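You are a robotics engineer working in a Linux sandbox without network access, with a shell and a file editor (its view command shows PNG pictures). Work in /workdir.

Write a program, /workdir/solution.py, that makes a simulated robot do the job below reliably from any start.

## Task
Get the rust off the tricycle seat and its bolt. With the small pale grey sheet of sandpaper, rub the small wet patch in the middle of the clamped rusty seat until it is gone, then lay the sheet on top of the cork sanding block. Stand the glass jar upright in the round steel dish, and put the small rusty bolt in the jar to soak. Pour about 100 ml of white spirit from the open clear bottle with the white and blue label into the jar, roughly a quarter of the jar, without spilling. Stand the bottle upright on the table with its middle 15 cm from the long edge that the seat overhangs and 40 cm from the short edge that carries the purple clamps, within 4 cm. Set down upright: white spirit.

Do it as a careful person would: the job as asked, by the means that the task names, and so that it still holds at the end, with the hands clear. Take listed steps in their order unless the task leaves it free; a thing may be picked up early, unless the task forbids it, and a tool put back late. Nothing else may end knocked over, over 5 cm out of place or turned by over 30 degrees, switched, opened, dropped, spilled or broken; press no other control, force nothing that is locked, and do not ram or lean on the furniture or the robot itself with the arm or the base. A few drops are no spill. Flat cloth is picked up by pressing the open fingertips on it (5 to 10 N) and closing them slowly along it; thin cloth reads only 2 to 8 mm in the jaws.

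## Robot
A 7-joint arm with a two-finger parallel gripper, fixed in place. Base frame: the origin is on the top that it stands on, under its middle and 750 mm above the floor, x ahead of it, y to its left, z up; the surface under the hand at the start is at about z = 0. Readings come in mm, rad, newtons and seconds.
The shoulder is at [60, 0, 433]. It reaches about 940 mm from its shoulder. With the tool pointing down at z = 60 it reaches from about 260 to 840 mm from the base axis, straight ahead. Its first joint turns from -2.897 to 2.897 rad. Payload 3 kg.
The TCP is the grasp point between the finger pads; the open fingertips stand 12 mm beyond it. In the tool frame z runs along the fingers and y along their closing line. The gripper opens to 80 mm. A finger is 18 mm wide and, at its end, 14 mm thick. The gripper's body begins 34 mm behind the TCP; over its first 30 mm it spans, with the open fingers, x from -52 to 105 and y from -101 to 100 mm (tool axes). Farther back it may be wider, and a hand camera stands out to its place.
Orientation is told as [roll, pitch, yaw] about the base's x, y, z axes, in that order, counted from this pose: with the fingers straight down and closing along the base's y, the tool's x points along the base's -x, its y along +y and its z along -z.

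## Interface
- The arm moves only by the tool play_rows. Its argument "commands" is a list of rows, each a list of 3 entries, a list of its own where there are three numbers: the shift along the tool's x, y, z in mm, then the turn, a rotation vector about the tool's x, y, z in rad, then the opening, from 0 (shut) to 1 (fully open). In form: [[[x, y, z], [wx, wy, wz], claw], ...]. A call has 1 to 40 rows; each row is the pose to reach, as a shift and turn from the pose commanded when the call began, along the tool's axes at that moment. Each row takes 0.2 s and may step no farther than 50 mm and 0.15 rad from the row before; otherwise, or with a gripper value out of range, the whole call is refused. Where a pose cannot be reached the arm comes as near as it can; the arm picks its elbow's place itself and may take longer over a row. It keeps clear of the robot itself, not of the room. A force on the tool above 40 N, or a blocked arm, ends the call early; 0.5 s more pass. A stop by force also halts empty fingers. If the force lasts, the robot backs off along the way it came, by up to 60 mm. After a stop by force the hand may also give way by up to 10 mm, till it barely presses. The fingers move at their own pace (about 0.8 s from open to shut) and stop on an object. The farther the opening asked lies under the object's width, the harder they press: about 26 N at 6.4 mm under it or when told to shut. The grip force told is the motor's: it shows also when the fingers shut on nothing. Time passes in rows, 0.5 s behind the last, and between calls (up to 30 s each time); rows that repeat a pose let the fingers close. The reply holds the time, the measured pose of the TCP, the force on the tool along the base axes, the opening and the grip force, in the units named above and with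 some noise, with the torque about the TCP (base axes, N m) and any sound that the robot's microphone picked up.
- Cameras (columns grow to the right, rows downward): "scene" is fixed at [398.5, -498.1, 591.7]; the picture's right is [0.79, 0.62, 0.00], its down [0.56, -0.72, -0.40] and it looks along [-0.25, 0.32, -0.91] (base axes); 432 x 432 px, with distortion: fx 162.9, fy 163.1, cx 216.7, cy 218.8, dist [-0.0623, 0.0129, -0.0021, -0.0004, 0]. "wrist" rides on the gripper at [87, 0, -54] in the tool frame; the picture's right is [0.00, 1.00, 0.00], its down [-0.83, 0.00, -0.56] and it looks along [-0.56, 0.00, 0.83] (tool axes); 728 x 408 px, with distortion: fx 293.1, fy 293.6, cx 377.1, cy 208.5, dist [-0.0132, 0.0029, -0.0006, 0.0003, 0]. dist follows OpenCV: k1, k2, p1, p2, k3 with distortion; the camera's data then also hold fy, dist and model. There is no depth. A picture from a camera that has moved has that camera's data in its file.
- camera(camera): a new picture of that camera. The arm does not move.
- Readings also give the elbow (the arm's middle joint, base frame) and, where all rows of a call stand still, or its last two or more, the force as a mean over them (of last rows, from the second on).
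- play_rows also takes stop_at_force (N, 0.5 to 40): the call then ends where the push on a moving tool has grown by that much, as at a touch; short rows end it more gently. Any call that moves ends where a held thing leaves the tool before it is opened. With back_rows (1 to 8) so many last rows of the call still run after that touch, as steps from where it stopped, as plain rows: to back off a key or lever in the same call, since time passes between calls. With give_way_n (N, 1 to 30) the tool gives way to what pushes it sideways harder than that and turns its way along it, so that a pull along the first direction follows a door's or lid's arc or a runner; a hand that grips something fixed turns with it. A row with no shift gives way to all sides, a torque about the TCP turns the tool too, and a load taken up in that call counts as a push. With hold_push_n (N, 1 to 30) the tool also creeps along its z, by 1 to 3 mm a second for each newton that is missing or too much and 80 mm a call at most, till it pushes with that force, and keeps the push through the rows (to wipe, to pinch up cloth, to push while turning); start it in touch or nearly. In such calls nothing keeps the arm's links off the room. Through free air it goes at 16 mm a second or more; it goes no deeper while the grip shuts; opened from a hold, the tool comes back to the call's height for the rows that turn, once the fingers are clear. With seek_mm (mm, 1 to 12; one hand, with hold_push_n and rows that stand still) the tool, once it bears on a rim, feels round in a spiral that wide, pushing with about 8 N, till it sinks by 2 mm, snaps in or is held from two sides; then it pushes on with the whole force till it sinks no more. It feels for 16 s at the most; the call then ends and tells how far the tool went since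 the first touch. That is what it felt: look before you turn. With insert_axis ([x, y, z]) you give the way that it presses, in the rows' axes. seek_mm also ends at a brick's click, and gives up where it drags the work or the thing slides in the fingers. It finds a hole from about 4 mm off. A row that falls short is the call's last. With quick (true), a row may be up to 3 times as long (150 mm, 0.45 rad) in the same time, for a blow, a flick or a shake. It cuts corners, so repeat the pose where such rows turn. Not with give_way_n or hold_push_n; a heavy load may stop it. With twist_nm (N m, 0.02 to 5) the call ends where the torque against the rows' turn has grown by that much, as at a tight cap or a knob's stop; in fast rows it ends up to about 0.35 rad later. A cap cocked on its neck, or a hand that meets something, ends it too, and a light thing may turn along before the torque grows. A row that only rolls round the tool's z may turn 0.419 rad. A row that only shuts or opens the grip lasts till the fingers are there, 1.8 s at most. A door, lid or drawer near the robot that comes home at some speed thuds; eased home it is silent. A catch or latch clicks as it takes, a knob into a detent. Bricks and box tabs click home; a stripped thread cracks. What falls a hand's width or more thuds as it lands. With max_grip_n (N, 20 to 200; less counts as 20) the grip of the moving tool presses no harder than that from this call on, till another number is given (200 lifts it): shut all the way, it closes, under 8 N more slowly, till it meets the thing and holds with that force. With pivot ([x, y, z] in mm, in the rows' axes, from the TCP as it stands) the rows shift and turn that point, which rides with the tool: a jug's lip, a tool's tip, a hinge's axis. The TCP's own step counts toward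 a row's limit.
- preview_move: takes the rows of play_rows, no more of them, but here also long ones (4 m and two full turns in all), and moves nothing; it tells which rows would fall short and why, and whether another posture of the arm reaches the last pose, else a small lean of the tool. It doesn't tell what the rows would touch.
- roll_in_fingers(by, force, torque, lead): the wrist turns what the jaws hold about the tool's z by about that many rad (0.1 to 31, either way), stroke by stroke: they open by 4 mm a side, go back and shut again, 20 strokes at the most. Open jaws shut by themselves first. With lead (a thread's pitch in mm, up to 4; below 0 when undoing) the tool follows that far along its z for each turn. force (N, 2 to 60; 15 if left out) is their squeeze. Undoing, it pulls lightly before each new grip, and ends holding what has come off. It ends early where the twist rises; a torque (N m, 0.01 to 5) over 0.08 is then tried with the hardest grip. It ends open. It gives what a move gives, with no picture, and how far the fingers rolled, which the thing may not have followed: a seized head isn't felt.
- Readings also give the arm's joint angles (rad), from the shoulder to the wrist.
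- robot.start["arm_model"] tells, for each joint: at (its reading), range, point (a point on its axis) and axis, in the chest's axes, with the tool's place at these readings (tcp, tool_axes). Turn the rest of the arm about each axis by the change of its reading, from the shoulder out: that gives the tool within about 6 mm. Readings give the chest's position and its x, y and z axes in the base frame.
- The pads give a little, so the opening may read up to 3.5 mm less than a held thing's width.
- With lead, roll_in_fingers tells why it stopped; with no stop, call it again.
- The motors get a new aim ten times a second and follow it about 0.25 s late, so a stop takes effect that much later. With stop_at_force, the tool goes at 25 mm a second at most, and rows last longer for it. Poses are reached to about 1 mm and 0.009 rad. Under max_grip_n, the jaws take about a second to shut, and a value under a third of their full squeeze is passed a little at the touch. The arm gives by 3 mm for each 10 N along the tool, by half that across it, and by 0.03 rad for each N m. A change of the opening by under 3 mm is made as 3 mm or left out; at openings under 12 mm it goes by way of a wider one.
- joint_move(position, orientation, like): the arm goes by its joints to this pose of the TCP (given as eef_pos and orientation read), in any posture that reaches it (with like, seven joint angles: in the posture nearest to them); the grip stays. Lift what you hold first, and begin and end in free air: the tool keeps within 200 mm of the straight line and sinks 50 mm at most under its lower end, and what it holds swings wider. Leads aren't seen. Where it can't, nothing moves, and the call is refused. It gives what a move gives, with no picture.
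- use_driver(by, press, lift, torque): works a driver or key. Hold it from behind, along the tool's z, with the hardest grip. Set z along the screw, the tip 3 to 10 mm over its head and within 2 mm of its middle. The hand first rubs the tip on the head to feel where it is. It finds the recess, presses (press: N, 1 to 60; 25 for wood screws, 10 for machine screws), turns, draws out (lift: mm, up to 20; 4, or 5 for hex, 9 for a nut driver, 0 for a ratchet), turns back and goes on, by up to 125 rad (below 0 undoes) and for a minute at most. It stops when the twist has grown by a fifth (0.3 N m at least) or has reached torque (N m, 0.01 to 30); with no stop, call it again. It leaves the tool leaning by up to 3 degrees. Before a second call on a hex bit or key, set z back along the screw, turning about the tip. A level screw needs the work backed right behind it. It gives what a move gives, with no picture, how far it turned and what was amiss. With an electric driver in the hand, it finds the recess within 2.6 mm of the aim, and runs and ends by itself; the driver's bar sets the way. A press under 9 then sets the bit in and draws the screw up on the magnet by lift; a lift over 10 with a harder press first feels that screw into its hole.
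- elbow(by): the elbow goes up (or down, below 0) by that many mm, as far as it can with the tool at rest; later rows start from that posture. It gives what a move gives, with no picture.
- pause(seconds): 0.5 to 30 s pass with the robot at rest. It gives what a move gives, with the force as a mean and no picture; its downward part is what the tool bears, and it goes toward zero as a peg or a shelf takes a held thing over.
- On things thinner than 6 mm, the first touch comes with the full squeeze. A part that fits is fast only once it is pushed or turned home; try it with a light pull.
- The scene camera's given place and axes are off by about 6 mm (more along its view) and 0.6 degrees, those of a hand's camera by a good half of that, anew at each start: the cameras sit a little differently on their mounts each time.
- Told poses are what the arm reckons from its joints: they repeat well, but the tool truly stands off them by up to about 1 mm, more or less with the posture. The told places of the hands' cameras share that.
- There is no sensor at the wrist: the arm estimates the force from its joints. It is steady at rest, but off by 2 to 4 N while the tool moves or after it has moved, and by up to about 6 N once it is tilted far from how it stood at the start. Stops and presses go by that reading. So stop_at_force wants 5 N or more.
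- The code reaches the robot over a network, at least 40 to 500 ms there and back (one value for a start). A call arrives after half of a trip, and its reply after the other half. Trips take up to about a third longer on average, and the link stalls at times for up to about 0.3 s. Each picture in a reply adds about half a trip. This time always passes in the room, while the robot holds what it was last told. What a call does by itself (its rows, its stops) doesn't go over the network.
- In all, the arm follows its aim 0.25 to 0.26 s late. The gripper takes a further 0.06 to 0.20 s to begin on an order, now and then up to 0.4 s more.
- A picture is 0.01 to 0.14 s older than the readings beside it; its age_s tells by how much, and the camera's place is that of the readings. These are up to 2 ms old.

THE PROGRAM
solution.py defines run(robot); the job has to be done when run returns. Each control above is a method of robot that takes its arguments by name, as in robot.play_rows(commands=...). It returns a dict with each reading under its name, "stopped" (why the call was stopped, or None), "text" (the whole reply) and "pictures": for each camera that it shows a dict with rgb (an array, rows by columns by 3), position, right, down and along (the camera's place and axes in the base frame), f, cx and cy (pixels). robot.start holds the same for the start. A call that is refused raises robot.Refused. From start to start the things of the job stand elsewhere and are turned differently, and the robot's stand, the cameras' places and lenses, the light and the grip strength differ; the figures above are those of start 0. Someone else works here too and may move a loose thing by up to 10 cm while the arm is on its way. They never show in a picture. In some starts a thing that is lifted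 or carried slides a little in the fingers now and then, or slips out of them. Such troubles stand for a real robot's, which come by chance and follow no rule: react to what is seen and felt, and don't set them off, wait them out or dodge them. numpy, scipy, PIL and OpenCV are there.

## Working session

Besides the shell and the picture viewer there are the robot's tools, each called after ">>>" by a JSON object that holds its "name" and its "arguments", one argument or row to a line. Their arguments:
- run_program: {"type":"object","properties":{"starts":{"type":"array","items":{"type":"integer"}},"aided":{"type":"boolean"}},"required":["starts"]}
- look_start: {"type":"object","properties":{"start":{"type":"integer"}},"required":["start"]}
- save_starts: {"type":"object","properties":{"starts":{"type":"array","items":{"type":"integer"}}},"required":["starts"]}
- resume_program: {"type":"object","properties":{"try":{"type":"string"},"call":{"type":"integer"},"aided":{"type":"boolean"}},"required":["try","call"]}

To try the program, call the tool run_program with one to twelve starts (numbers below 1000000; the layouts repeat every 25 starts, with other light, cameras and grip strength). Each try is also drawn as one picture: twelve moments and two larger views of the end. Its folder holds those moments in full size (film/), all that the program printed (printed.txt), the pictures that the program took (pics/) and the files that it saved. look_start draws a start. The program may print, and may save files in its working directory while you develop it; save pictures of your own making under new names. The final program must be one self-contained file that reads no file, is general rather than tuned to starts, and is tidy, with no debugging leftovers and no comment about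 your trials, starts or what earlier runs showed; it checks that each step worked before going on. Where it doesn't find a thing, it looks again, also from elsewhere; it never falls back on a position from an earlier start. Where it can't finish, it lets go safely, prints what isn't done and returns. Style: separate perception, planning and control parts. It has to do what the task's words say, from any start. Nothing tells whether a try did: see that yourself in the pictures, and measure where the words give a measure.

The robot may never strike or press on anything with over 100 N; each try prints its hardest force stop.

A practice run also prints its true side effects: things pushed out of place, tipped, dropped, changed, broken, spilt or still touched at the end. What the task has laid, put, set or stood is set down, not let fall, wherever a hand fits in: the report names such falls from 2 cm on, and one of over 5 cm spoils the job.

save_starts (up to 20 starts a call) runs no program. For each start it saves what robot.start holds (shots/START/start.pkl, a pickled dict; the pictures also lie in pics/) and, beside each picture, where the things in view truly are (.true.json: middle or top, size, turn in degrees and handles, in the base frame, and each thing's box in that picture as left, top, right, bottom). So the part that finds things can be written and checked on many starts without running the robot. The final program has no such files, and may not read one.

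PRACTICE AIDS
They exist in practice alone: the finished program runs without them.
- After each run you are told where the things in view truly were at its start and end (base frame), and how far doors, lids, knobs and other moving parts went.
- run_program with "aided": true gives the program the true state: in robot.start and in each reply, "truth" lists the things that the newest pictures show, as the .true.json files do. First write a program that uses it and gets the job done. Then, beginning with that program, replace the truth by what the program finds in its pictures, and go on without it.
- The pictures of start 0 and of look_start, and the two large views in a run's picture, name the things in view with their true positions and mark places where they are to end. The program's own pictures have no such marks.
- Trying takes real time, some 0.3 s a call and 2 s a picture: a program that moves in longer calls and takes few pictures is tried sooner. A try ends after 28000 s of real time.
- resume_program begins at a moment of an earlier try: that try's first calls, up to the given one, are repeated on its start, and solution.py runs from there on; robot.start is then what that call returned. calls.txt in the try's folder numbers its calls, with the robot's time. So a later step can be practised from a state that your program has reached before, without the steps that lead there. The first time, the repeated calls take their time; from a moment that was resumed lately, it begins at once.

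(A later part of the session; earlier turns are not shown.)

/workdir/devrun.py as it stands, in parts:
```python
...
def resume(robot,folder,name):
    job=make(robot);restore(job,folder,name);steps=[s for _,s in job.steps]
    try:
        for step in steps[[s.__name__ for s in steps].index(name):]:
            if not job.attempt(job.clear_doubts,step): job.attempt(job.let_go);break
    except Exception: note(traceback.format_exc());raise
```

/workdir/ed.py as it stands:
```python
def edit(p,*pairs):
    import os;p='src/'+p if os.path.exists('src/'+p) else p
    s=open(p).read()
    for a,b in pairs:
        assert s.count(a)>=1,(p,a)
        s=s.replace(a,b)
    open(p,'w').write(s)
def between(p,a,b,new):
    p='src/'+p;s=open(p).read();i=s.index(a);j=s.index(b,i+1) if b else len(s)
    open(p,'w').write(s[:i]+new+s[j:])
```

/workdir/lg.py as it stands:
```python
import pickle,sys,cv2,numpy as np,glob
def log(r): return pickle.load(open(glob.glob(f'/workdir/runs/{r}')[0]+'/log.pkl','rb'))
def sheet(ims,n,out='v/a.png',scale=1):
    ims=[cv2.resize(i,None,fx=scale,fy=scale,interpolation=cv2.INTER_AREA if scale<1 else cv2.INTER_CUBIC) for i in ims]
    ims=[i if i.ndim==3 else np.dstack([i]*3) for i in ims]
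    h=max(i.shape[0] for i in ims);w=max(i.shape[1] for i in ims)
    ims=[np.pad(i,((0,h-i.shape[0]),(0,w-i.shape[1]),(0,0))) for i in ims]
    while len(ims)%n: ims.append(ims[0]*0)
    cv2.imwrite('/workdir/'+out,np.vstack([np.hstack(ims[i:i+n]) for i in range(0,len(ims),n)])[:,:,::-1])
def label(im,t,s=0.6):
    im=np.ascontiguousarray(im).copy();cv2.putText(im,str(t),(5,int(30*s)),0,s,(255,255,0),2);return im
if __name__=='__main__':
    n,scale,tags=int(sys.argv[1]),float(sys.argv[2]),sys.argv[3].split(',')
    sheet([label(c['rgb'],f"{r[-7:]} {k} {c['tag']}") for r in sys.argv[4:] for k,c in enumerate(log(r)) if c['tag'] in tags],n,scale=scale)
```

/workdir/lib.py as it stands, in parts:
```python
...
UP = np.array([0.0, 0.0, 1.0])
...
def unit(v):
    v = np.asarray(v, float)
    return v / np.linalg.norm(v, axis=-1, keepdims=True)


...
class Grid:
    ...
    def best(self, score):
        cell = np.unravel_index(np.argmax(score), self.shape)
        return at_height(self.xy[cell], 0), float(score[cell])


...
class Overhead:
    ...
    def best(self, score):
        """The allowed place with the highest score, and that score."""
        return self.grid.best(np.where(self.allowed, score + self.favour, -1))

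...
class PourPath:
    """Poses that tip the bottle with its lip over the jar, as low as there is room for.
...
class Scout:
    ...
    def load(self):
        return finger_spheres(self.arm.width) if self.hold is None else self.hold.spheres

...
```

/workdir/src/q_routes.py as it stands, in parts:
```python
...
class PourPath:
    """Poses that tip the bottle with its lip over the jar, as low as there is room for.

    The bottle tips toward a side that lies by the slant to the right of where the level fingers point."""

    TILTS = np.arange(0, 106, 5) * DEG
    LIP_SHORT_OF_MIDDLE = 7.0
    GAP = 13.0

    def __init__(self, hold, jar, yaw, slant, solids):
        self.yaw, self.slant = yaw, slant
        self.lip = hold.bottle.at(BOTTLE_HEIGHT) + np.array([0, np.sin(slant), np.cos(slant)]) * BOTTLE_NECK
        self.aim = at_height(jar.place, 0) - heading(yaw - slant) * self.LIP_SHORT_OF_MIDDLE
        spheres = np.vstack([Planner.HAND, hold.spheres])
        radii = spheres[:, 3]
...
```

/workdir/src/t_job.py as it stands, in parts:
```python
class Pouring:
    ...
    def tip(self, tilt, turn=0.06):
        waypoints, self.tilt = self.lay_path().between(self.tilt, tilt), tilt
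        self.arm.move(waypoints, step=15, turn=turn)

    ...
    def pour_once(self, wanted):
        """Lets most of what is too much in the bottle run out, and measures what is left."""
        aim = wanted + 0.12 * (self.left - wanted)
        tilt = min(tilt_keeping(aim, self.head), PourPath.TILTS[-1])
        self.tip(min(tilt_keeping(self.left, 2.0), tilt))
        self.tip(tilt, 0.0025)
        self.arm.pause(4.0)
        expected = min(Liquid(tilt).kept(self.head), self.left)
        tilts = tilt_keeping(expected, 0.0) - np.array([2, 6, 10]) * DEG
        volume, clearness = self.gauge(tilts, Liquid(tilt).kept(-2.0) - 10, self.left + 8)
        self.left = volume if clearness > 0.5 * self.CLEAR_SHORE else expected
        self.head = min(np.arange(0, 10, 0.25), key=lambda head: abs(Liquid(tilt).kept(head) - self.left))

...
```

```bash
cd /workdir && export OMP_NUM_THREADS=1 && cat > /tmp/a.py <<'E'
import sys;sys.path.insert(0,'/workdir')
from lib import *
import pickle
np.set_printoptions(precision=1,suppress=True,linewidth=200)
for i in range(42,56):
    c=pickle.load(open(f'runs/065_start325/log/{i:03d}.pkl','rb'))
    print(i,c['tag'],c['tcp'],[ (t['name'][:10],t['centre'],t.get('tilt')) for t in c['truth'] if t['name'] in('glass jar','white spirit bottle','steel parts dish')])
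print([t for t in c['truth'] if 'jar' in t['name'] or 'spirit' in t['name']])
E
python /tmp/a.py; cat lv.py
```

```text
42 pour/pick/line_up [ 368.2 -342.3  100.2] [('glass jar', [160.0, -242.0, 64.0], 0), ('steel part', [156.0, -243.0, 21.0], 0), ('white spir', [367.0, -418.0, 122.0], 0)]
43 pour/check_jar [ 219.6 -381.6  253. ] [('glass jar', [160.0, -242.0, 64.0], 0), ('steel part', [156.0, -243.0, 21.0], 0), ('white spir', [209.0, -364.0, 263.0], 50)]
44 pour/gauge [191.4 -99.2 151.7] [('glass jar', [160.0, -242.0, 64.0], 0), ('steel part', [156.0, -243.0, 21.0], 0), ('white spir', [180.0, -117.0, 157.0], 77)]
45 pour/gauge [191.  -99.1 146.3] [('glass jar', [160.0, -242.0, 64.0], 0), ('steel part', [156.0, -243.0, 21.0], 0), ('white spir', [180.0, -118.0, 149.0], 83)]
46 pour/gauge [190.9 -98.5 145. ] [('glass jar', [160.0, -242.0, 64.0], 0), ('steel part', [156.0, -243.0, 21.0], 0), ('white spir', [180.0, -117.0, 147.0], 87)]
47 pour/gauge [191.  -99.2 148.5] [('glass jar', [160.0, -242.0, 64.0], 0), ('steel part', [156.0, -243.0, 21.0], 0), ('white spir', [180.0, -118.0, 149.0], 88)]
48 pour/pour_once/gauge [ 190.2 -101.9  155.9] [('glass jar', [160.0, -242.0, 64.0], 0), ('steel part', [156.0, -243.0, 21.0], 0), ('white spir', [179.0, -121.0, 154.0], 94)]
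49 pour/pour_once/gauge [191.  -99.6 149. ] [('glass jar', [160.0, -242.0, 64.0], 0), ('steel part', [156.0, -243.0, 21.0], 0), ('white spir', [180.0, -118.0, 149.0], 90)]
50 pour/pour_once/gauge [191.1 -99.3 144.8] [('glass jar', [160.0, -242.0, 64.0], 0), ('steel part', [156.0, -243.0, 21.0], 0), ('white spir', [180.0, -118.0, 146.0], 86)]
51 pour/pour_once/gauge [ 190.3 -101.6  156.2] [('glass jar', [160.0, -242.0, 64.0], 0), ('steel part', [156.0, -243.0, 21.0], 0), ('white spir', [179.0, -120.0, 154.0], 95)]
52 pour/pour_once/gauge [191.7 -99.4 149.9] [('glass jar', [160.0, -242.0, 64.0], 0), ('steel part', [156.0, -243.0, 21.0], 0), ('white spir', [180.0, -118.0, 150.0], 90)]
53 pour/pour_once/gauge [191.6 -99.3 145.7] [('glass jar', [160.0, -242.0, 64.0], 0), ('steel part', [156.0, -243.0, 21.0], 0), ('white spir', [180.0, -118.0, 147.0], 86)]
54 stand_bottle/see/find/view_past_load [ 426.4 -334.   285.6] [('glass jar', [160.0, -242.0, 64.0], 0), ('steel part', [156.0, -243.0, 21.0], 0), ('white spir', [356.0, -356.0, 122.0], 0)]
55  [ 186.9 -288.7  144.2] [('glass jar', [160.0, -242.0, 64.0], 0), ('steel part', [156.0, -243.0, 21.0], 0), ('white spir', [356.0, -356.0, 122.0], 0)]
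[{'name': 'glass jar', 'centre': [160.0, -242.0, 64.0], 'size': [86.0, 86.0, 100.0], 'yaw': -131.0, 'tilt': 0, 'foot_top_z': [14.0, 114.0]}, {'name': 'white spirit bottle', 'centre': [356.0, -356.0, 122.0], 'size': [76.0, 76.0, 243.0], 'yaw': 45.0, 'tilt': 0, 'foot_top_z': [0.0, 243.0]}]
"""lv.py run cols scale indices... : montage of logged wrist pictures"""
import sys,pickle,glob,numpy as np
from lg import sheet,label
run=glob.glob(f'/workdir/runs/{sys.argv[1]}*')[0];ims=[]
for k in sys.argv[4:]:
    c=pickle.load(open(f'{run}/log/{int(k):03d}.pkl','rb'));ims.append(label(c['rgb'],f"{k} {c['tag'][-30:]} w{c['width']}"))
sheet(ims,int(sys.argv[2]),scale=float(sys.argv[3]))
```

```bash
cd /workdir && export OMP_NUM_THREADS=1 && python lv.py 065_start325 2 1.0 43 47 50 53 54 55
```

```text
(no output)
```

View /workdir/v/a.png

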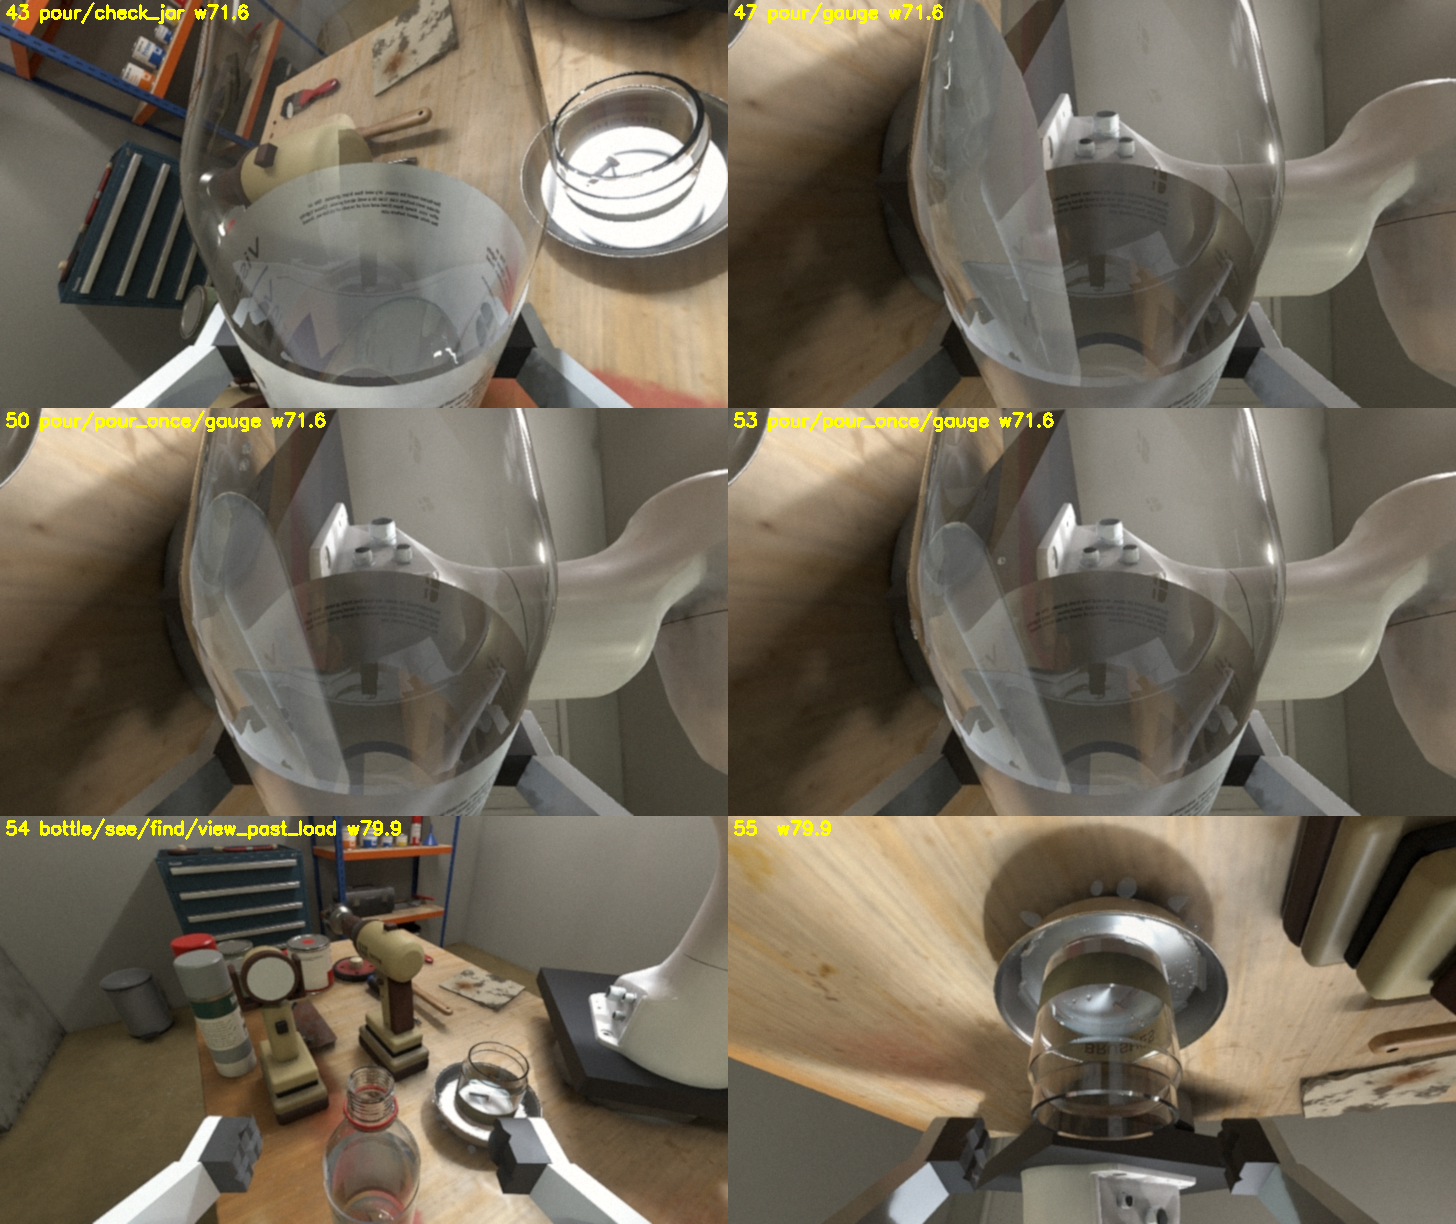

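```bash
cd /workdir && export OMP_NUM_THREADS=1 && cat > lip.py <<'E'
import sys;sys.path.insert(0,'/workdir')
from lib import *
import pickle,glob,os
from lg import sheet,label
np.set_printoptions(precision=1,suppress=True,linewidth=200)
ims=[]
for d in sorted(sum([glob.glob(f'runs/{a}*') for a in sys.argv[1:]],[])):
    fs=sorted(glob.glob(d+'/log/*.pkl'))[-22:];best=None;last=None
    for f in fs:
        c=pickle.load(open(f,'rb'))
        if 'pour_once' in c['tag'] and c['truth']:
            T={t['name']:t for t in c['truth']}
            if 'white spirit bottle' in T and 'glass jar' in T and (best is None or T['white spirit bottle']['tilt']>best[1]['white spirit bottle']['tilt']): best=(c,T)
        last=c
    if not best: continue
    c,T=best;b=T['white spirit bottle'];j=np.array(T['glass jar']['centre']);ax=c['axes'][:,0]
    t=np.radians(b['tilt']);h=unit(ax*[1,1,0]);ax2=h*np.sin(t)+UP*np.cos(t)
    lip=np.array(b['centre'])+ax2*121.5+(h*np.cos(t)-UP*np.sin(t))*13
    o=lip-j
    g=[l.split()[1:] for l in open(d+'/dev.txt') if l.startswith('  left')]
    print(d[5:],f"along {o@h:.1f} side {np.cross(h,o)[2]:.1f} up {o[2]-50:.1f} tilt {b['tilt']}",[(x[0],x[2]) for x in g])
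    if last['tag']=='': ims.append(label(last['rgb'][60:360,200:560],d[5:]))
sheet(ims,5,scale=0.85)
E
python lip.py 06 059 058
```

```text
060_start179 along -7.1 side 1.1 up 16.5 tilt 95 [('67.5', '6.25'), ('37.5', '6.75'), ('27.5', '6.0')]
060_start183 along -6.5 side 3.3 up 17.6 tilt 94 [('80.0', '7.5'), ('32.5', '7.0')]
060_start197 along -4.5 side 5.0 up 17.6 tilt 94 [('85.0', '7.25'), ('40.0', '7.0')]
060_start200 along -5.9 side -3.8 up 18.6 tilt 94 [('77.5', '6.5'), ('40.0', '6.5')]
060_start212 along -4.8 side 1.5 up 19.6 tilt 94 [('85.0', '7.0'), ('40.0', '6.5')]
065_start303 along -6.6 side -1.9 up 18.6 tilt 94 [('75.0', '6.25'), ('42.5', '6.75'), ('32.5', '6.25')]
065_start306 along -6.3 side 1.1 up 18.5 tilt 95 [('62.5', '5.5'), ('37.5', '6.0'), ('32.5', '6.25')]
065_start325 along -3.5 side -2.9 up 16.5 tilt 95 [('77.5', '6.25'), ('42.5', '6.25')]
065_start329 along -6.1 side 3.5 up 22.5 tilt 95 [('37.5', '2.0')]
065_start337 along -6.0 side 2.4 up 19.6 tilt 94 [('80.0', '6.0'), ('47.5', '6.5'), ('35.0', '5.5')]
```

View /workdir/v/a.png

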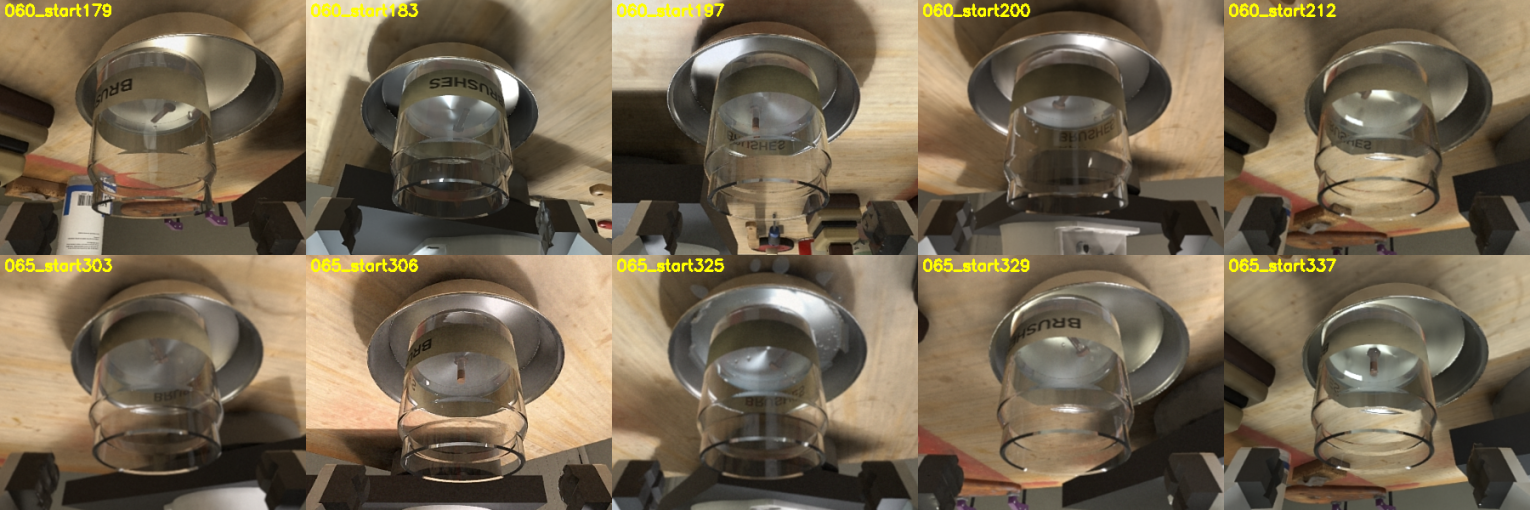

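```bash
cd /workdir && cat > solution.py <<'E'
def run(robot):
    print(robot.start["text"][:600])
E
```

```text
(no output)
```

>>> {"name": "resume_program", "arguments": {
  "try": "065_start325",
  "call": 167
}}

```text
start 325: the program ran to its end; ended at 518 s after 0 calls; force stops 0; side effects: white spirit tipped; spilled 16 ml or g; white spirit is still touched; something was spilt; picture: runs/066_start325/film.png
truly, at the start (base frame, mm): sandpaper middle [354.0, -184.0, 1.0], its own corners [[360.0, -138.0, 0.0], [315.0, -209.0, 0.0], [347.0, -229.0, 0.0], [392.0, -158.0, 0.0]], 100% lying open; sanding block middle [455.0, -281.0, 15.0], turned -117.0 degrees; glass jar middle [332.0, 158.0, 50.0], turned -11.0 degrees; steel parts dish middle [156.0, -243.0, 21.0], turned 32.0 degrees; white spirit bottle middle [367.0, -418.0, 122.0], turned 123.0 degrees; work table top [43.0, -495.0, 0.0], turned -135.0 degrees; lamp head middle [194.0, -535.0, 218.0], turned to 0.0 degrees (shut -30.0, open 30.0); cordless drill middle [44.0, -423.0, 146.0], turned -135.0 degrees; lamp button middle [207.0, -523.0, 145.0], slid to -0.0 (shut 0.0, open 4.0); work lamp middle [189.0, -539.0, 142.0], turned 43.0 degrees; cordless drill wire brush middle [-58.0, -525.0, 202.0], turned to 0.0 degrees (shut 0.0, open 360.0); grey primer can cap middle [165.0, -667.0, 186.0], turned -125.0 degrees; battery pack middle [64.0, -403.0, 28.0], turned -135.0 degrees; battery pack middle [189.0, -539.0, 28.0], turned 43.0 degrees; wing nut middle [87.0, -556.0, 28.0], turned -135.0 degrees; grey primer spray can middle [165.0, -667.0, 90.0], turned -125.0 degrees
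truly, at the end (base frame, mm): sandpaper middle [453.0, -287.0, 34.0], its own corners [[455.0, -329.0, 32.0], [486.0, -262.0, 34.0], [453.0, -244.0, 35.0], [421.0, -312.0, 33.0]], 100% lying open; sanding block middle [454.0, -282.0, 15.0], turned -117.0 degrees; glass jar middle [160.0, -242.0, 64.0], turned -131.0 degrees; steel parts dish middle [156.0, -243.0, 21.0], turned 32.0 degrees; white spirit bottle middle [180.0, -121.0, 158.0], turned -15.0 degrees; work table top [43.0, -495.0, 0.0], turned -135.0 degrees; cordless drill middle [44.0, -423.0, 146.0], turned -135.0 degrees; cordless drill gear slider middle [51.0, -416.0, 238.0], slid to 0.0 (shut 0.0, open 14.0); battery pack middle [64.0, -403.0, 28.0], turned -135.0 degrees; lamp head middle [194.0, -535.0, 218.0], turned to 0.0 degrees (shut -30.0, open 30.0); work lamp middle [189.0, -539.0, 142.0], turned 43.0 degrees
truly, parts that move: lamp head turns from -30 (shut) to 30 (open) degrees: 0 at the start, 0 to 0 on the way, 0 at the end; lamp button slides from 0 (shut) to 4 (open) mm: -0 at the start, -0 to -0 on the way, -0 at the end; cordless drill wire brush turns from 0 (shut) to 360 (open) degrees: 0 at the start, 0 to 0 on the way, 0 at the end; side clamp jaw slides from 0 (shut) to 195 (open) mm: 45.6 at the start, 45.6 to 45.6 on the way, 45.6 at the end; cordless drill gear slider slides from 0 (shut) to 14 (open) mm: 0 at the start, 0 to 0 on the way, 0 at the end
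clock: 518.0
eef_pos: [191.3, -102.3, 160.3]
orientation: [1.571, -0.113, 1.393]
force: [-2.9, 3.1, -1.0]
mean force: [-2.97, 3.08, -1.05]
moment: [-0.1, 0.1, 0.26]
gripper_width: 71.6
grip_force: 19.9
joint angles: [-1.133, 0.846, 0.59, 2.384, -0.497, 1.789, -1.311]
elbow: [221.0, -236.0, 590.9]
chest position: [0.1, -0.2, 432.9]
chest axes: [[1.0, 0.0, 0.0], [0.0, 1.0, 0.0], [0.0, 0.0, 1.0]]
```

```bash
cd /workdir; cat > solution.py <<'E'
import sys;sys.path.insert(0,"/workdir")
import lib
from devrun import resume
lib.PourPath.LIP_SHORT_OF_MIDDLE=30.0
def run(robot): resume(robot,"065_start325","pour")
E
```

```text
(no output)
```

>>> {"name": "resume_program", "arguments": {
  "try": "065_start325",
  "call": 134,
  "aided": true
}}

```text
start 325: the program ran to its end; ended at 610 s after 74 calls; force stops 0; side effects: none; picture: runs/067_start325/film.png
truly, at the start (base frame, mm): sandpaper middle [354.0, -184.0, 1.0], its own corners [[360.0, -138.0, 0.0], [315.0, -209.0, 0.0], [347.0, -229.0, 0.0], [392.0, -158.0, 0.0]], 100% lying open; sanding block middle [455.0, -281.0, 15.0], turned -117.0 degrees; glass jar middle [332.0, 158.0, 50.0], turned -11.0 degrees; steel parts dish middle [156.0, -243.0, 21.0], turned 32.0 degrees; white spirit bottle middle [367.0, -418.0, 122.0], turned 123.0 degrees; work table top [43.0, -495.0, 0.0], turned -135.0 degrees; lamp head middle [194.0, -535.0, 218.0], turned to 0.0 degrees (shut -30.0, open 30.0); cordless drill middle [44.0, -423.0, 146.0], turned -135.0 degrees; lamp button middle [207.0, -523.0, 145.0], slid to -0.0 (shut 0.0, open 4.0); work lamp middle [189.0, -539.0, 142.0], turned 43.0 degrees; cordless drill wire brush middle [-58.0, -525.0, 202.0], turned to 0.0 degrees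 (shut 0.0, open 360.0); grey primer can cap middle [165.0, -667.0, 186.0], turned -125.0 degrees; battery pack middle [64.0, -403.0, 28.0], turned -135.0 degrees; battery pack middle [189.0, -539.0, 28.0], turned 43.0 degrees; wing nut middle [87.0, -556.0, 28.0], turned -135.0 degrees; grey primer spray can middle [165.0, -667.0, 90.0], turned -125.0 degrees
truly, at the end (base frame, mm): sandpaper middle [453.0, -287.0, 34.0], its own corners [[455.0, -329.0, 32.0], [486.0, -262.0, 34.0], [453.0, -244.0, 35.0], [421.0, -312.0, 33.0]], 100% lying open; sanding block middle [454.0, -282.0, 15.0], turned -117.0 degrees; glass jar middle [160.0, -242.0, 64.0], turned -131.0 degrees; steel parts dish middle [156.0, -243.0, 21.0], turned 32.0 degrees; white spirit bottle middle [356.0, -352.0, 122.0], turned 33.0 degrees; work table top [43.0, -495.0, 0.0], turned -135.0 degrees; lamp head middle [194.0, -535.0, 218.0], turned to 0.0 degrees (shut -30.0, open 30.0); lamp button middle [207.0, -523.0, 145.0], slid to -0.0 (shut 0.0, open 4.0); work lamp middle [189.0, -539.0, 142.0], turned 43.0 degrees; tricycle seat middle [632.0, -208.0, 8.0], turned -135.0 degrees; cordless drill gear slider middle [51.0, -416.0, 238.0], slid to 0.0 (shut 0.0, open 14.0); cordless drill reversing slider middle [59.0, -412.0, 158.0], slid to 0.0 (shut 0.0, open 6.0); battery pack middle [189.0, -539.0, 28.0], turned 43.0 degrees; cordless drill middle [44.0, -423.0, 146.0], turned -135.0 degrees; grey primer can cap middle [165.0, -667.0, 186.0], turned -125.0 degrees
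truly, parts that move: lamp head turns from -30 (shut) to 30 (open) degrees: 0 at the start, 0 to 0 on the way, 0 at the end; lamp button slides from 0 (shut) to 4 (open) mm: -0 at the start, -0 to -0 on the way, -0 at the end; cordless drill wire brush turns from 0 (shut) to 360 (open) degrees: 0 at the start, 0 to 0 on the way, 0 at the end; side clamp jaw slides from 0 (shut) to 195 (open) mm: 45.6 at the start, 45.6 to 45.6 on the way, 45.6 at the end; cordless drill reversing slider slides from 0 (shut) to 6 (open) mm: 0 at the start, 0 to 0 on the way, 0 at the end; cordless drill gear slider slides from 0 (shut) to 14 (open) mm: 0 at the start, 0 to 0 on the way, 0 at the end
```

```bash
cd /workdir && export OMP_NUM_THREADS=1 && cat runs/067_start325/dev.txt | cut -c1-200; python lip.py 067; python - <<'E'
import pickle,glob,cv2
f=sorted(glob.glob('/workdir/runs/067_start325/log/*.pkl'))
print(len(f))
E
python lv.py 067_start325 2 1.0 $(( $(ls runs/067_start325/log | wc -l) - 1 )) 7
```

```text
  jump ok off 60 sink 12 len 189 dq 0.07
#0 look bottle [-284.8  175.4    0. ] [0.85] err 1.3
held bottle w 71.6 grip 21.0 t 452.8
  plan check_jar way0  mark -0.28 lean 90 0s
#2 look jar [-260.9  -96.    14. ] [0.15, 0.67] err 0.9
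#6 gauge [142.5, 1.39] [18.4 -0.   8.4] [ 0.4 -1.7] w 71.6 tilt 88.0 true (array([21.5,  0.1,  7.1]), 88)
#9 gauge [90.0, 1.37] [18.7  0.1  8.1] [ 0.3 -1.6] w 71.3 tilt 85.1 true (array([21.1,  1.2,  7.5]), 85)
  left 90.0 head 6.75
#12 gauge [50.0, 1.23] [18.6  0.3  7.9] [ 0.3 -1.6] w 71.3 tilt 85.5 true (array([20.6,  1.3,  7.3]), 85)
  left 50.0 head 7.0
#15 gauge [42.5, 1.25] [18.8  0.3  8.1] [ 0.4 -1.6] w 71.3 tilt 85.7 true (array([21.4,  0.8,  7.2]), 86)
  left 42.5 head 6.75
== pour True t 591.0
held bottle w 71.3 grip 20.9 t 591.0
  touch -1.7 w 71.3 F [-4.2, 5.3, 0.1] -> [-4.0, 4.1, 1.3]
#16 look bottle [-322.9  120.9    0. ] [0.71] err 0.7
== stand_bottle True t 609.0
067_start325 along -26.3 side -3.6 up 13.6 tilt 94 [('90.0', '6.75'), ('50.0', '7.0'), ('42.5', '6.75')]
17Traceback (most recent call last):
  File "/workdir/lip.py", line 23, in <module>
    sheet(ims,5,scale=0.85)
    ~~~~~^^^^^^^^^^^^^^^^^^
  File "/workdir/lg.py", line 6, in sheet
    h=max(i.shape[0] for i in ims);w=max(i.shape[1] for i in ims)
ValueError: max() iterable argument is empty
```

View /workdir/v/a.png

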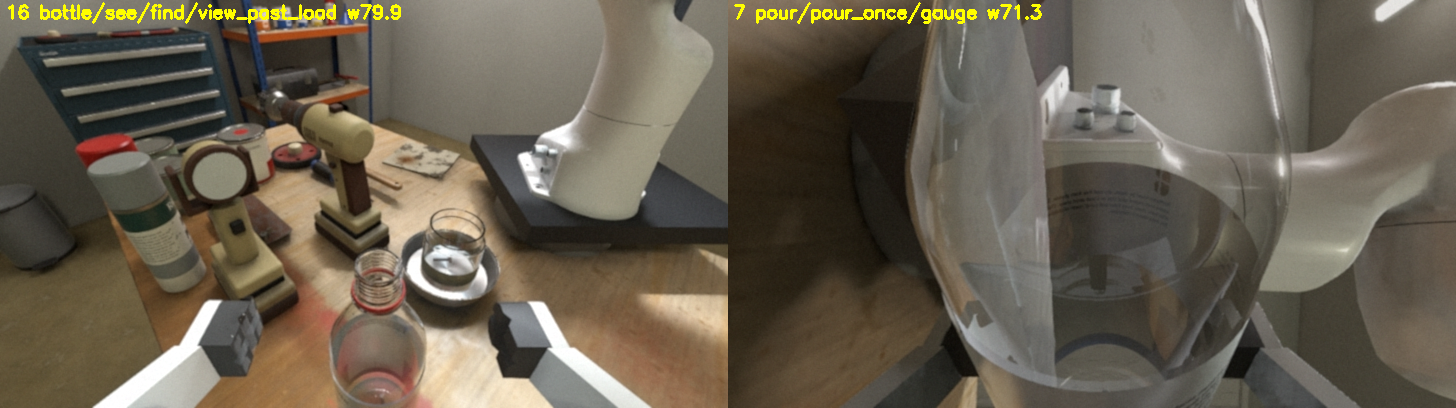

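```bash
cd /workdir && export OMP_NUM_THREADS=1 && python - <<'E'
from ed import *
edit('q_routes.py',('LIP_SHORT_OF_MIDDLE = 7.0','LIP_SHORT_OF_MIDDLE = 19.0'))
edit('t_job.py',('self.tip(tilt, 0.0025)','self.tip(tilt, 0.002)'))
E
sed -n '/== soak_bolt/,$p' runs/065_start329/dev.txt | cut -c1-200; cat jl.py; sed -n '/== survey/,/== lay_sheet/p' runs/065_start303/dev.txt | cut -c1-200
```

```text
== soak_bolt True t 377.8
  plan approach way2 J mark 0.65 lean 90 37s
  jump ok off 59 sink 7 len 409 dq 0.04
#38 look bottle [-374.4  145.5    0. ] [0.83] err 1.5
held bottle w 71.2 grip 20.9 t 429.8
  plan pour way1  mark 0.35 lean 90 2s
  plan check_jar way0  mark -0.52 lean 90 0s
#40 look jar [-178.3 -192.3   14. ] [0.2, 0.67] err 2.0
  SHORT 4 0.06 pour/gauge/tip/move/follow 4 ["out of reach, approached as far as the arm can: row 4 (row 4: the arm would meet the robot's body; short by 4.0 mm and 0.052 rad)"] [0.75, 0.26, 0.12, 2.8
  SHORT 3 0.09 pour/gauge/tip/move/follow 4 ["out of reach, approached as far as the arm can: row 2 (row 2: the arm would meet the robot's body; short by 3.0 mm and 0.035 rad)"] [0.74, 0.26, 0.11, 2.8
#44 gauge [132.5, 1.2] [21.5 -0.2  4.9] [-1.   2.2] w 69.8 tilt 88.0 true (array([22.2, -0.3,  5. ]), 85)
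  SHORT 2 0.18 pour/pour_once/tip/move/follow 7 ["out of reach, approached as far as the arm can: row 3 (row 3: the arm would meet the robot's body; short by 2.0 mm and 0.07 rad)"] [0.74, 0.26, 0.12, 
#47 gauge [37.5, 1.2] [21.3 -0.3  4.3] [-0.6  2.5] w 69.6 tilt 85.7 true (array([22.3,  0.1,  4. ]), 87)
  left 37.5 head 2.0
== pour True t 559.7
held bottle w 69.6 grip 18.8 t 559.7
  touch -1.4 w 69.6 F [-2.8, 3.2, -2.2] -> [-2.1, 0.9, -2.1]
#48 look bottle [-319.2  126.4    0. ] [0.77] err 2.1
== stand_bottle True t 575.5
  plan look_from way0 J mark -0.07 lean 20 1s
  jump ok off 86 sink 0 len 456 dq 0.03
MB 582 cpu 232
"""jl.py run:idx ... : the jar's inner wall, unrolled (angle across, height up), and edge evidence by height"""
import sys,pickle,glob
from lib import *
from lg import sheet,label
ims=[]
for a in sys.argv[1:]:
    r,k=a.split(':');c=pickle.load(open(glob.glob(f'runs/{r}*')[0]+f'/log/{int(k):03d}.pkl','rb'));v=View(c,c['tcp'],c['axes'],c['width']);v.correct(c['mount'])
    t=[t for t in c['truth'] if t['name']=='glass jar'][0];o=Overhead([v],Grid(t['centre'],70,0.5));o.allowed=np.linalg.norm(o.grid.xy-t['centre'][:2],axis=2)<6;jar,s=find_jar(o,14.)
    b=bearing(jar.place-v.place);A=b+np.linspace(-1.5,1.5,360);Z=np.arange(60,-0.1,-0.25)
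    P=jar.place+heading(A)[None]*40+UP*Z[:,None,None];im=v.sample(v.rgb,P);im=np.clip((im-im.mean())*1.8+128,0,255).astype(np.uint8).copy()
    for z in (10,20,30,40): im[int((60-z)*4),:12]=(255,255,0);im[int((60-z)*4),-12:]=(255,255,0)
    ims.append(label(im,a[-7:],0.4))
sheet(ims,4,scale=1)
== survey True t 124.9
#26 patch [-617.8  241. ] 1108 0.52
  plan approach way0  mark -0.14 lean 0 5s
#27 look sheet [-438.7    1.2    0. ] [0.94, 0.02] err 1.8
  touch 1.6 w 50.0 F [0.3, -1.3, 1.6] -> [-0.6, -0.1, 2.0]
  STOP stopped in row 4: the force on the tool passed its limit at 40 N (the readings are from after the stop); the commanded p rub_patch/take_sheet/pick/pinch [-438.    -0.7   13.8]
  pinch w 3.5 drag 9 q [ 0.8  0.7  0.   2.7  0.1 -0.3 -0.3]
held sheet w 1.9 grip 31.2 t 197.3
  touch 2.1 w 1.9 F [0.9, -1.9, 1.5] -> [-0.8, -1.0, 3.1]
#28 rest 0.52 [-617.9  239. ]
  touch 2.1 w 1.9 F [1.3, -1.6, 2.0] -> [1.5, 0.1, 2.0]
#29 rest 0.58 [-618.   238.8]
  touch 2.3 w 1.9 F [-0.3, -0.3, 2.2] -> [-0.2, 0.0, 0.8]
#30 rest 0.60 [-617.8  239.7]
== rub_patch True t 333.8
held sheet w 1.9 grip 30.8 t 333.8
#31 look block [-448.4  210.7    0. ] [1.26] err 4.5
  touch 2.7 w 1.9 F [-0.9, -1.1, 1.3] -> [0.5, -0.7, 0.7]
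  stroke w 55.7 F [-0.2, -1.0, 5.4] z 43.4
#32 look block [-448.4  210.7    0. ] [1.09] err 4.5
#33 look sheet [-445.8  216.9   30. ] [0.82, 1.09, 0.36] err 3.6
== lay_sheet True t 355.5
```

```bash
cd /workdir && export OMP_NUM_THREADS=1 && grep -h "SHORT" runs/065_start329/dev.txt | cut -c1-700; cat src/r_arm.py; grep -l "SHORT.*pour" runs/0[56]*/dev.txt
```

```text
  SHORT 4 0.06 pour/gauge/tip/move/follow 4 ["out of reach, approached as far as the arm can: row 4 (row 4: the arm would meet the robot's body; short by 4.0 mm and 0.052 rad)"] [0.75, 0.26, 0.12, 2.8, -0.11, 1.15, -1.39] [0.74, 0.26, 0.12, 2.8, -0.1, 1.14, -1.4] [0.72, 0.27, 0.11, 2.8, -0.09, 1.12, -1.46]
  SHORT 3 0.09 pour/gauge/tip/move/follow 4 ["out of reach, approached as far as the arm can: row 2 (row 2: the arm would meet the robot's body; short by 3.0 mm and 0.035 rad)"] [0.74, 0.26, 0.11, 2.8, -0.1, 1.14, -1.4] [0.74, 0.26, 0.12, 2.8, -0.11, 1.14, -1.4] [0.71, 0.27, 0.12, 2.8, -0.08, 1.13, -1.5]
  SHORT 2 0.18 pour/pour_once/tip/move/follow 7 ["out of reach, approached as far as the arm can: row 3 (row 3: the arm would meet the robot's body; short by 2.0 mm and 0.07 rad)"] [0.74, 0.26, 0.12, 2.8, -0.1, 1.14, -1.4] [0.74, 0.26, 0.12, 2.8, -0.1, 1.14, -1.4] [0.68, 0.26, 0.11, 2.8, -0.06, 1.13, -1.6]
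class Arm:
    """Drives the robot through poses and keeps its newest readings."""

    FIRM_GRIP = 12.0

    def __init__(self, robot):
        self.robot = robot
        self.reading = robot.start
        self.angles = np.array([robot.start["orientation"][2], 0.0, 0.0])
        self.opening = FULL_OPENING
        self.idle_push = 0.0

    @property
    def place(self):
        return np.array(self.reading["eef_pos"], float)

    @property
    def axes(self):
        return Rotation.from_euler("xyz", self.reading["orientation"]).as_matrix() @ TOOL_DOWN

    @property
    def pose(self):
        return np.r_[self.place, self.angles]

    @property
    def joints(self):
        return np.array(self.reading["joint angles"], float)

    @property
    def width(self):
        return self.reading["gripper_width"]

    def rows(self, poses, openings=None, **options):
        """One row for each pose. Returns why the call was stopped, or None."""
        poses = np.atleast_2d(poses)
        openings = np.broadcast_to(self.opening if openings is None else openings, len(poses))
        place, axes = self.place, self.axes
        commands = [[(axes.T @ (row[:3] - place)).tolist(), rotvec(axes.T @ turned).tolist(),
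                     float(opening / FULL_OPENING)]
                    for row, turned, opening in zip(poses, axes_of(poses), openings)]
        self.reading = self.robot.play_rows(commands=commands, **options)
        self.opening = self.width if self.reading["stopped"] and np.ptp(openings) else openings[-1]
        passed = np.vstack([np.r_[place, self.angles], poses])[::-1]
        self.angles = passed[np.linalg.norm(rotvec(self.axes.T @ axes_of(passed)), axis=1).argmin(), 3:]
        return self.reading["stopped"]

    def follow(self, waypoints, step=40.0, turn=0.12, **options):
        """Goes through the waypoints by at most step mm and turn rad a row, starting and ending softly."""
        path = np.vstack([self.pose, waypoints])
        change = np.diff(path, axis=0)
        time = np.r_[0, np.cumsum(np.maximum(np.linalg.norm(change[:, :3], axis=1) / step,
                                             np.abs(change[:, 3:]).sum(1) / turn) + 1e-6)]
        count = int(np.ceil(time[-1])) + 1
        paces = np.r_[0.5, np.ones(count - 2), 0.5]
        moments = np.cumsum(paces) / paces.sum() * time[-1]
        poses = np.array([np.interp(moments, time, column) for column in path.T]).T
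        for part in np.array_split(poses, (count + 39) // 40):
            stopped = self.rows(part, **options)
            if stopped:
                return stopped
            if np.linalg.norm(self.place - part[-1, :3]) > 12 and "hold_push_n" not in options:
                raise FellShort("the arm fell short")
        return None

    def move(self, *waypoints, **pace):
        stopped = self.follow(np.vstack(waypoints), **pace)
        if stopped:
            raise Trouble(f"a move was stopped: {stopped}")

    def jump(self, tool_pose, posture):
        with warnings.catch_warnings(action="ignore"):
            orientation = Rotation.from_matrix(axes_of(tool_pose) @ TOOL_DOWN).as_euler("xyz")
        self.reading = self.robot.joint_move(position=tool_pose[:3].tolist(), orientation=orientation.tolist(),
                                             like=posture.tolist())
        self.angles = tool_pose[3:]

    def enter(self, plan, **pace):
        """Brings the tool to the first pose of the plan's route; tells whether the robot agreed to that."""
        self.move(plan.transit, **pace)
        if plan.entry is not None:
            try:
                self.jump(plan.route[0], plan.entry)
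            except self.robot.Refused:
                return False
            plan.route = plan.route[1:]
            self.move(plan.route[0], **pace)
        return True

    def feel(self, tool_pose, step=3.0, force=6.0):
        """Goes gently toward a pose; returns how far from it something was met, or None."""
        for _ in range(2):
            if not self.follow(tool_pose, step, stop_at_force=force):
                return None
            short = float(np.linalg.norm(self.place - tool_pose[:3]))
            if short < 14:
                break
        return short

    def touch(self, down, early=25.0, late=8.0):
        """Comes down till what is held, or the fingers, rest on something about at a pose."""
        self.idle_push = self.reading["force"][2]
        short = self.feel(raised(down, -late), force=5.0)
        if short is None or short > early + late:
            raise Trouble("the hand did not come to rest where it should")

    def press(self, poses, force, openings=None):
        """Rows under a steady push straight down, counted from what the arm read in free air before the touch."""
        push = float(np.clip(self.idle_push + force, 1, 12))
        stopped = self.rows(poses, openings, hold_push_n=push, insert_axis=(self.axes.T @ -UP).tolist())
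        if stopped:
            raise Trouble(f"pressing was stopped: {stopped}")

    def pinch(self, drag, depth):
        """Presses the fingertips in by a depth, shuts them slowly during a drag, and lifts them off at once."""
        openings = np.r_[np.arange(self.opening, 12, -5.0), 0, 0, 0]
        first = raised(self.pose, -depth)
        poses = np.linspace(first, shifted(first, drag), len(openings) + 1)[1:]
        if self.rows([*poses, raised(poses[-1], 5), raised(poses[-1], 12)], np.r_[openings, 0, 0]):
            self.grip(0.0)

    def stroke(self, openings, force):
        """Slides the fingers along what they rest on, once the push has built up; more lightly if they bounce."""
        openings = np.r_[[openings[0]] * 5, openings]
        for share in (1.0, 0.7, 0.55):
            with suppress(Trouble):
                return self.press([self.pose] * len(openings), share * force, openings)
        raise Trouble("the fingers do not slide under a steady push")

    def rub(self, poses, force):
        """Follows level poses at the height where the push holds the tool."""
        for part in np.array_split(poses, (len(poses) + 39) // 40):
            self.press(raised(part, self.place[2] - part[0, 2]), force)

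    def grip(self, opening):
        self.rows(self.pose, opening)

    def shut(self, squeeze):
        """Shuts the fingers in one stroke, which gives their full squeeze, up to a limit."""
        for _ in range(2):
            self.rows([self.pose] * 2, 0.0, max_grip_n=squeeze)
            if self.reading["grip_force"] > self.FIRM_GRIP:
                return
            self.grip(min(self.width + 10, FULL_OPENING))
        raise Trouble("the fingers do not squeeze")

    def raise_elbow(self):
        self.reading = self.robot.elbow(by=120.0)

    def pause(self, seconds):
        self.reading = self.robot.pause(seconds=seconds)

    def picture(self):
        return self.robot.camera(camera="wrist")["pictures"]["wrist"]
runs/065_start329/dev.txt
```

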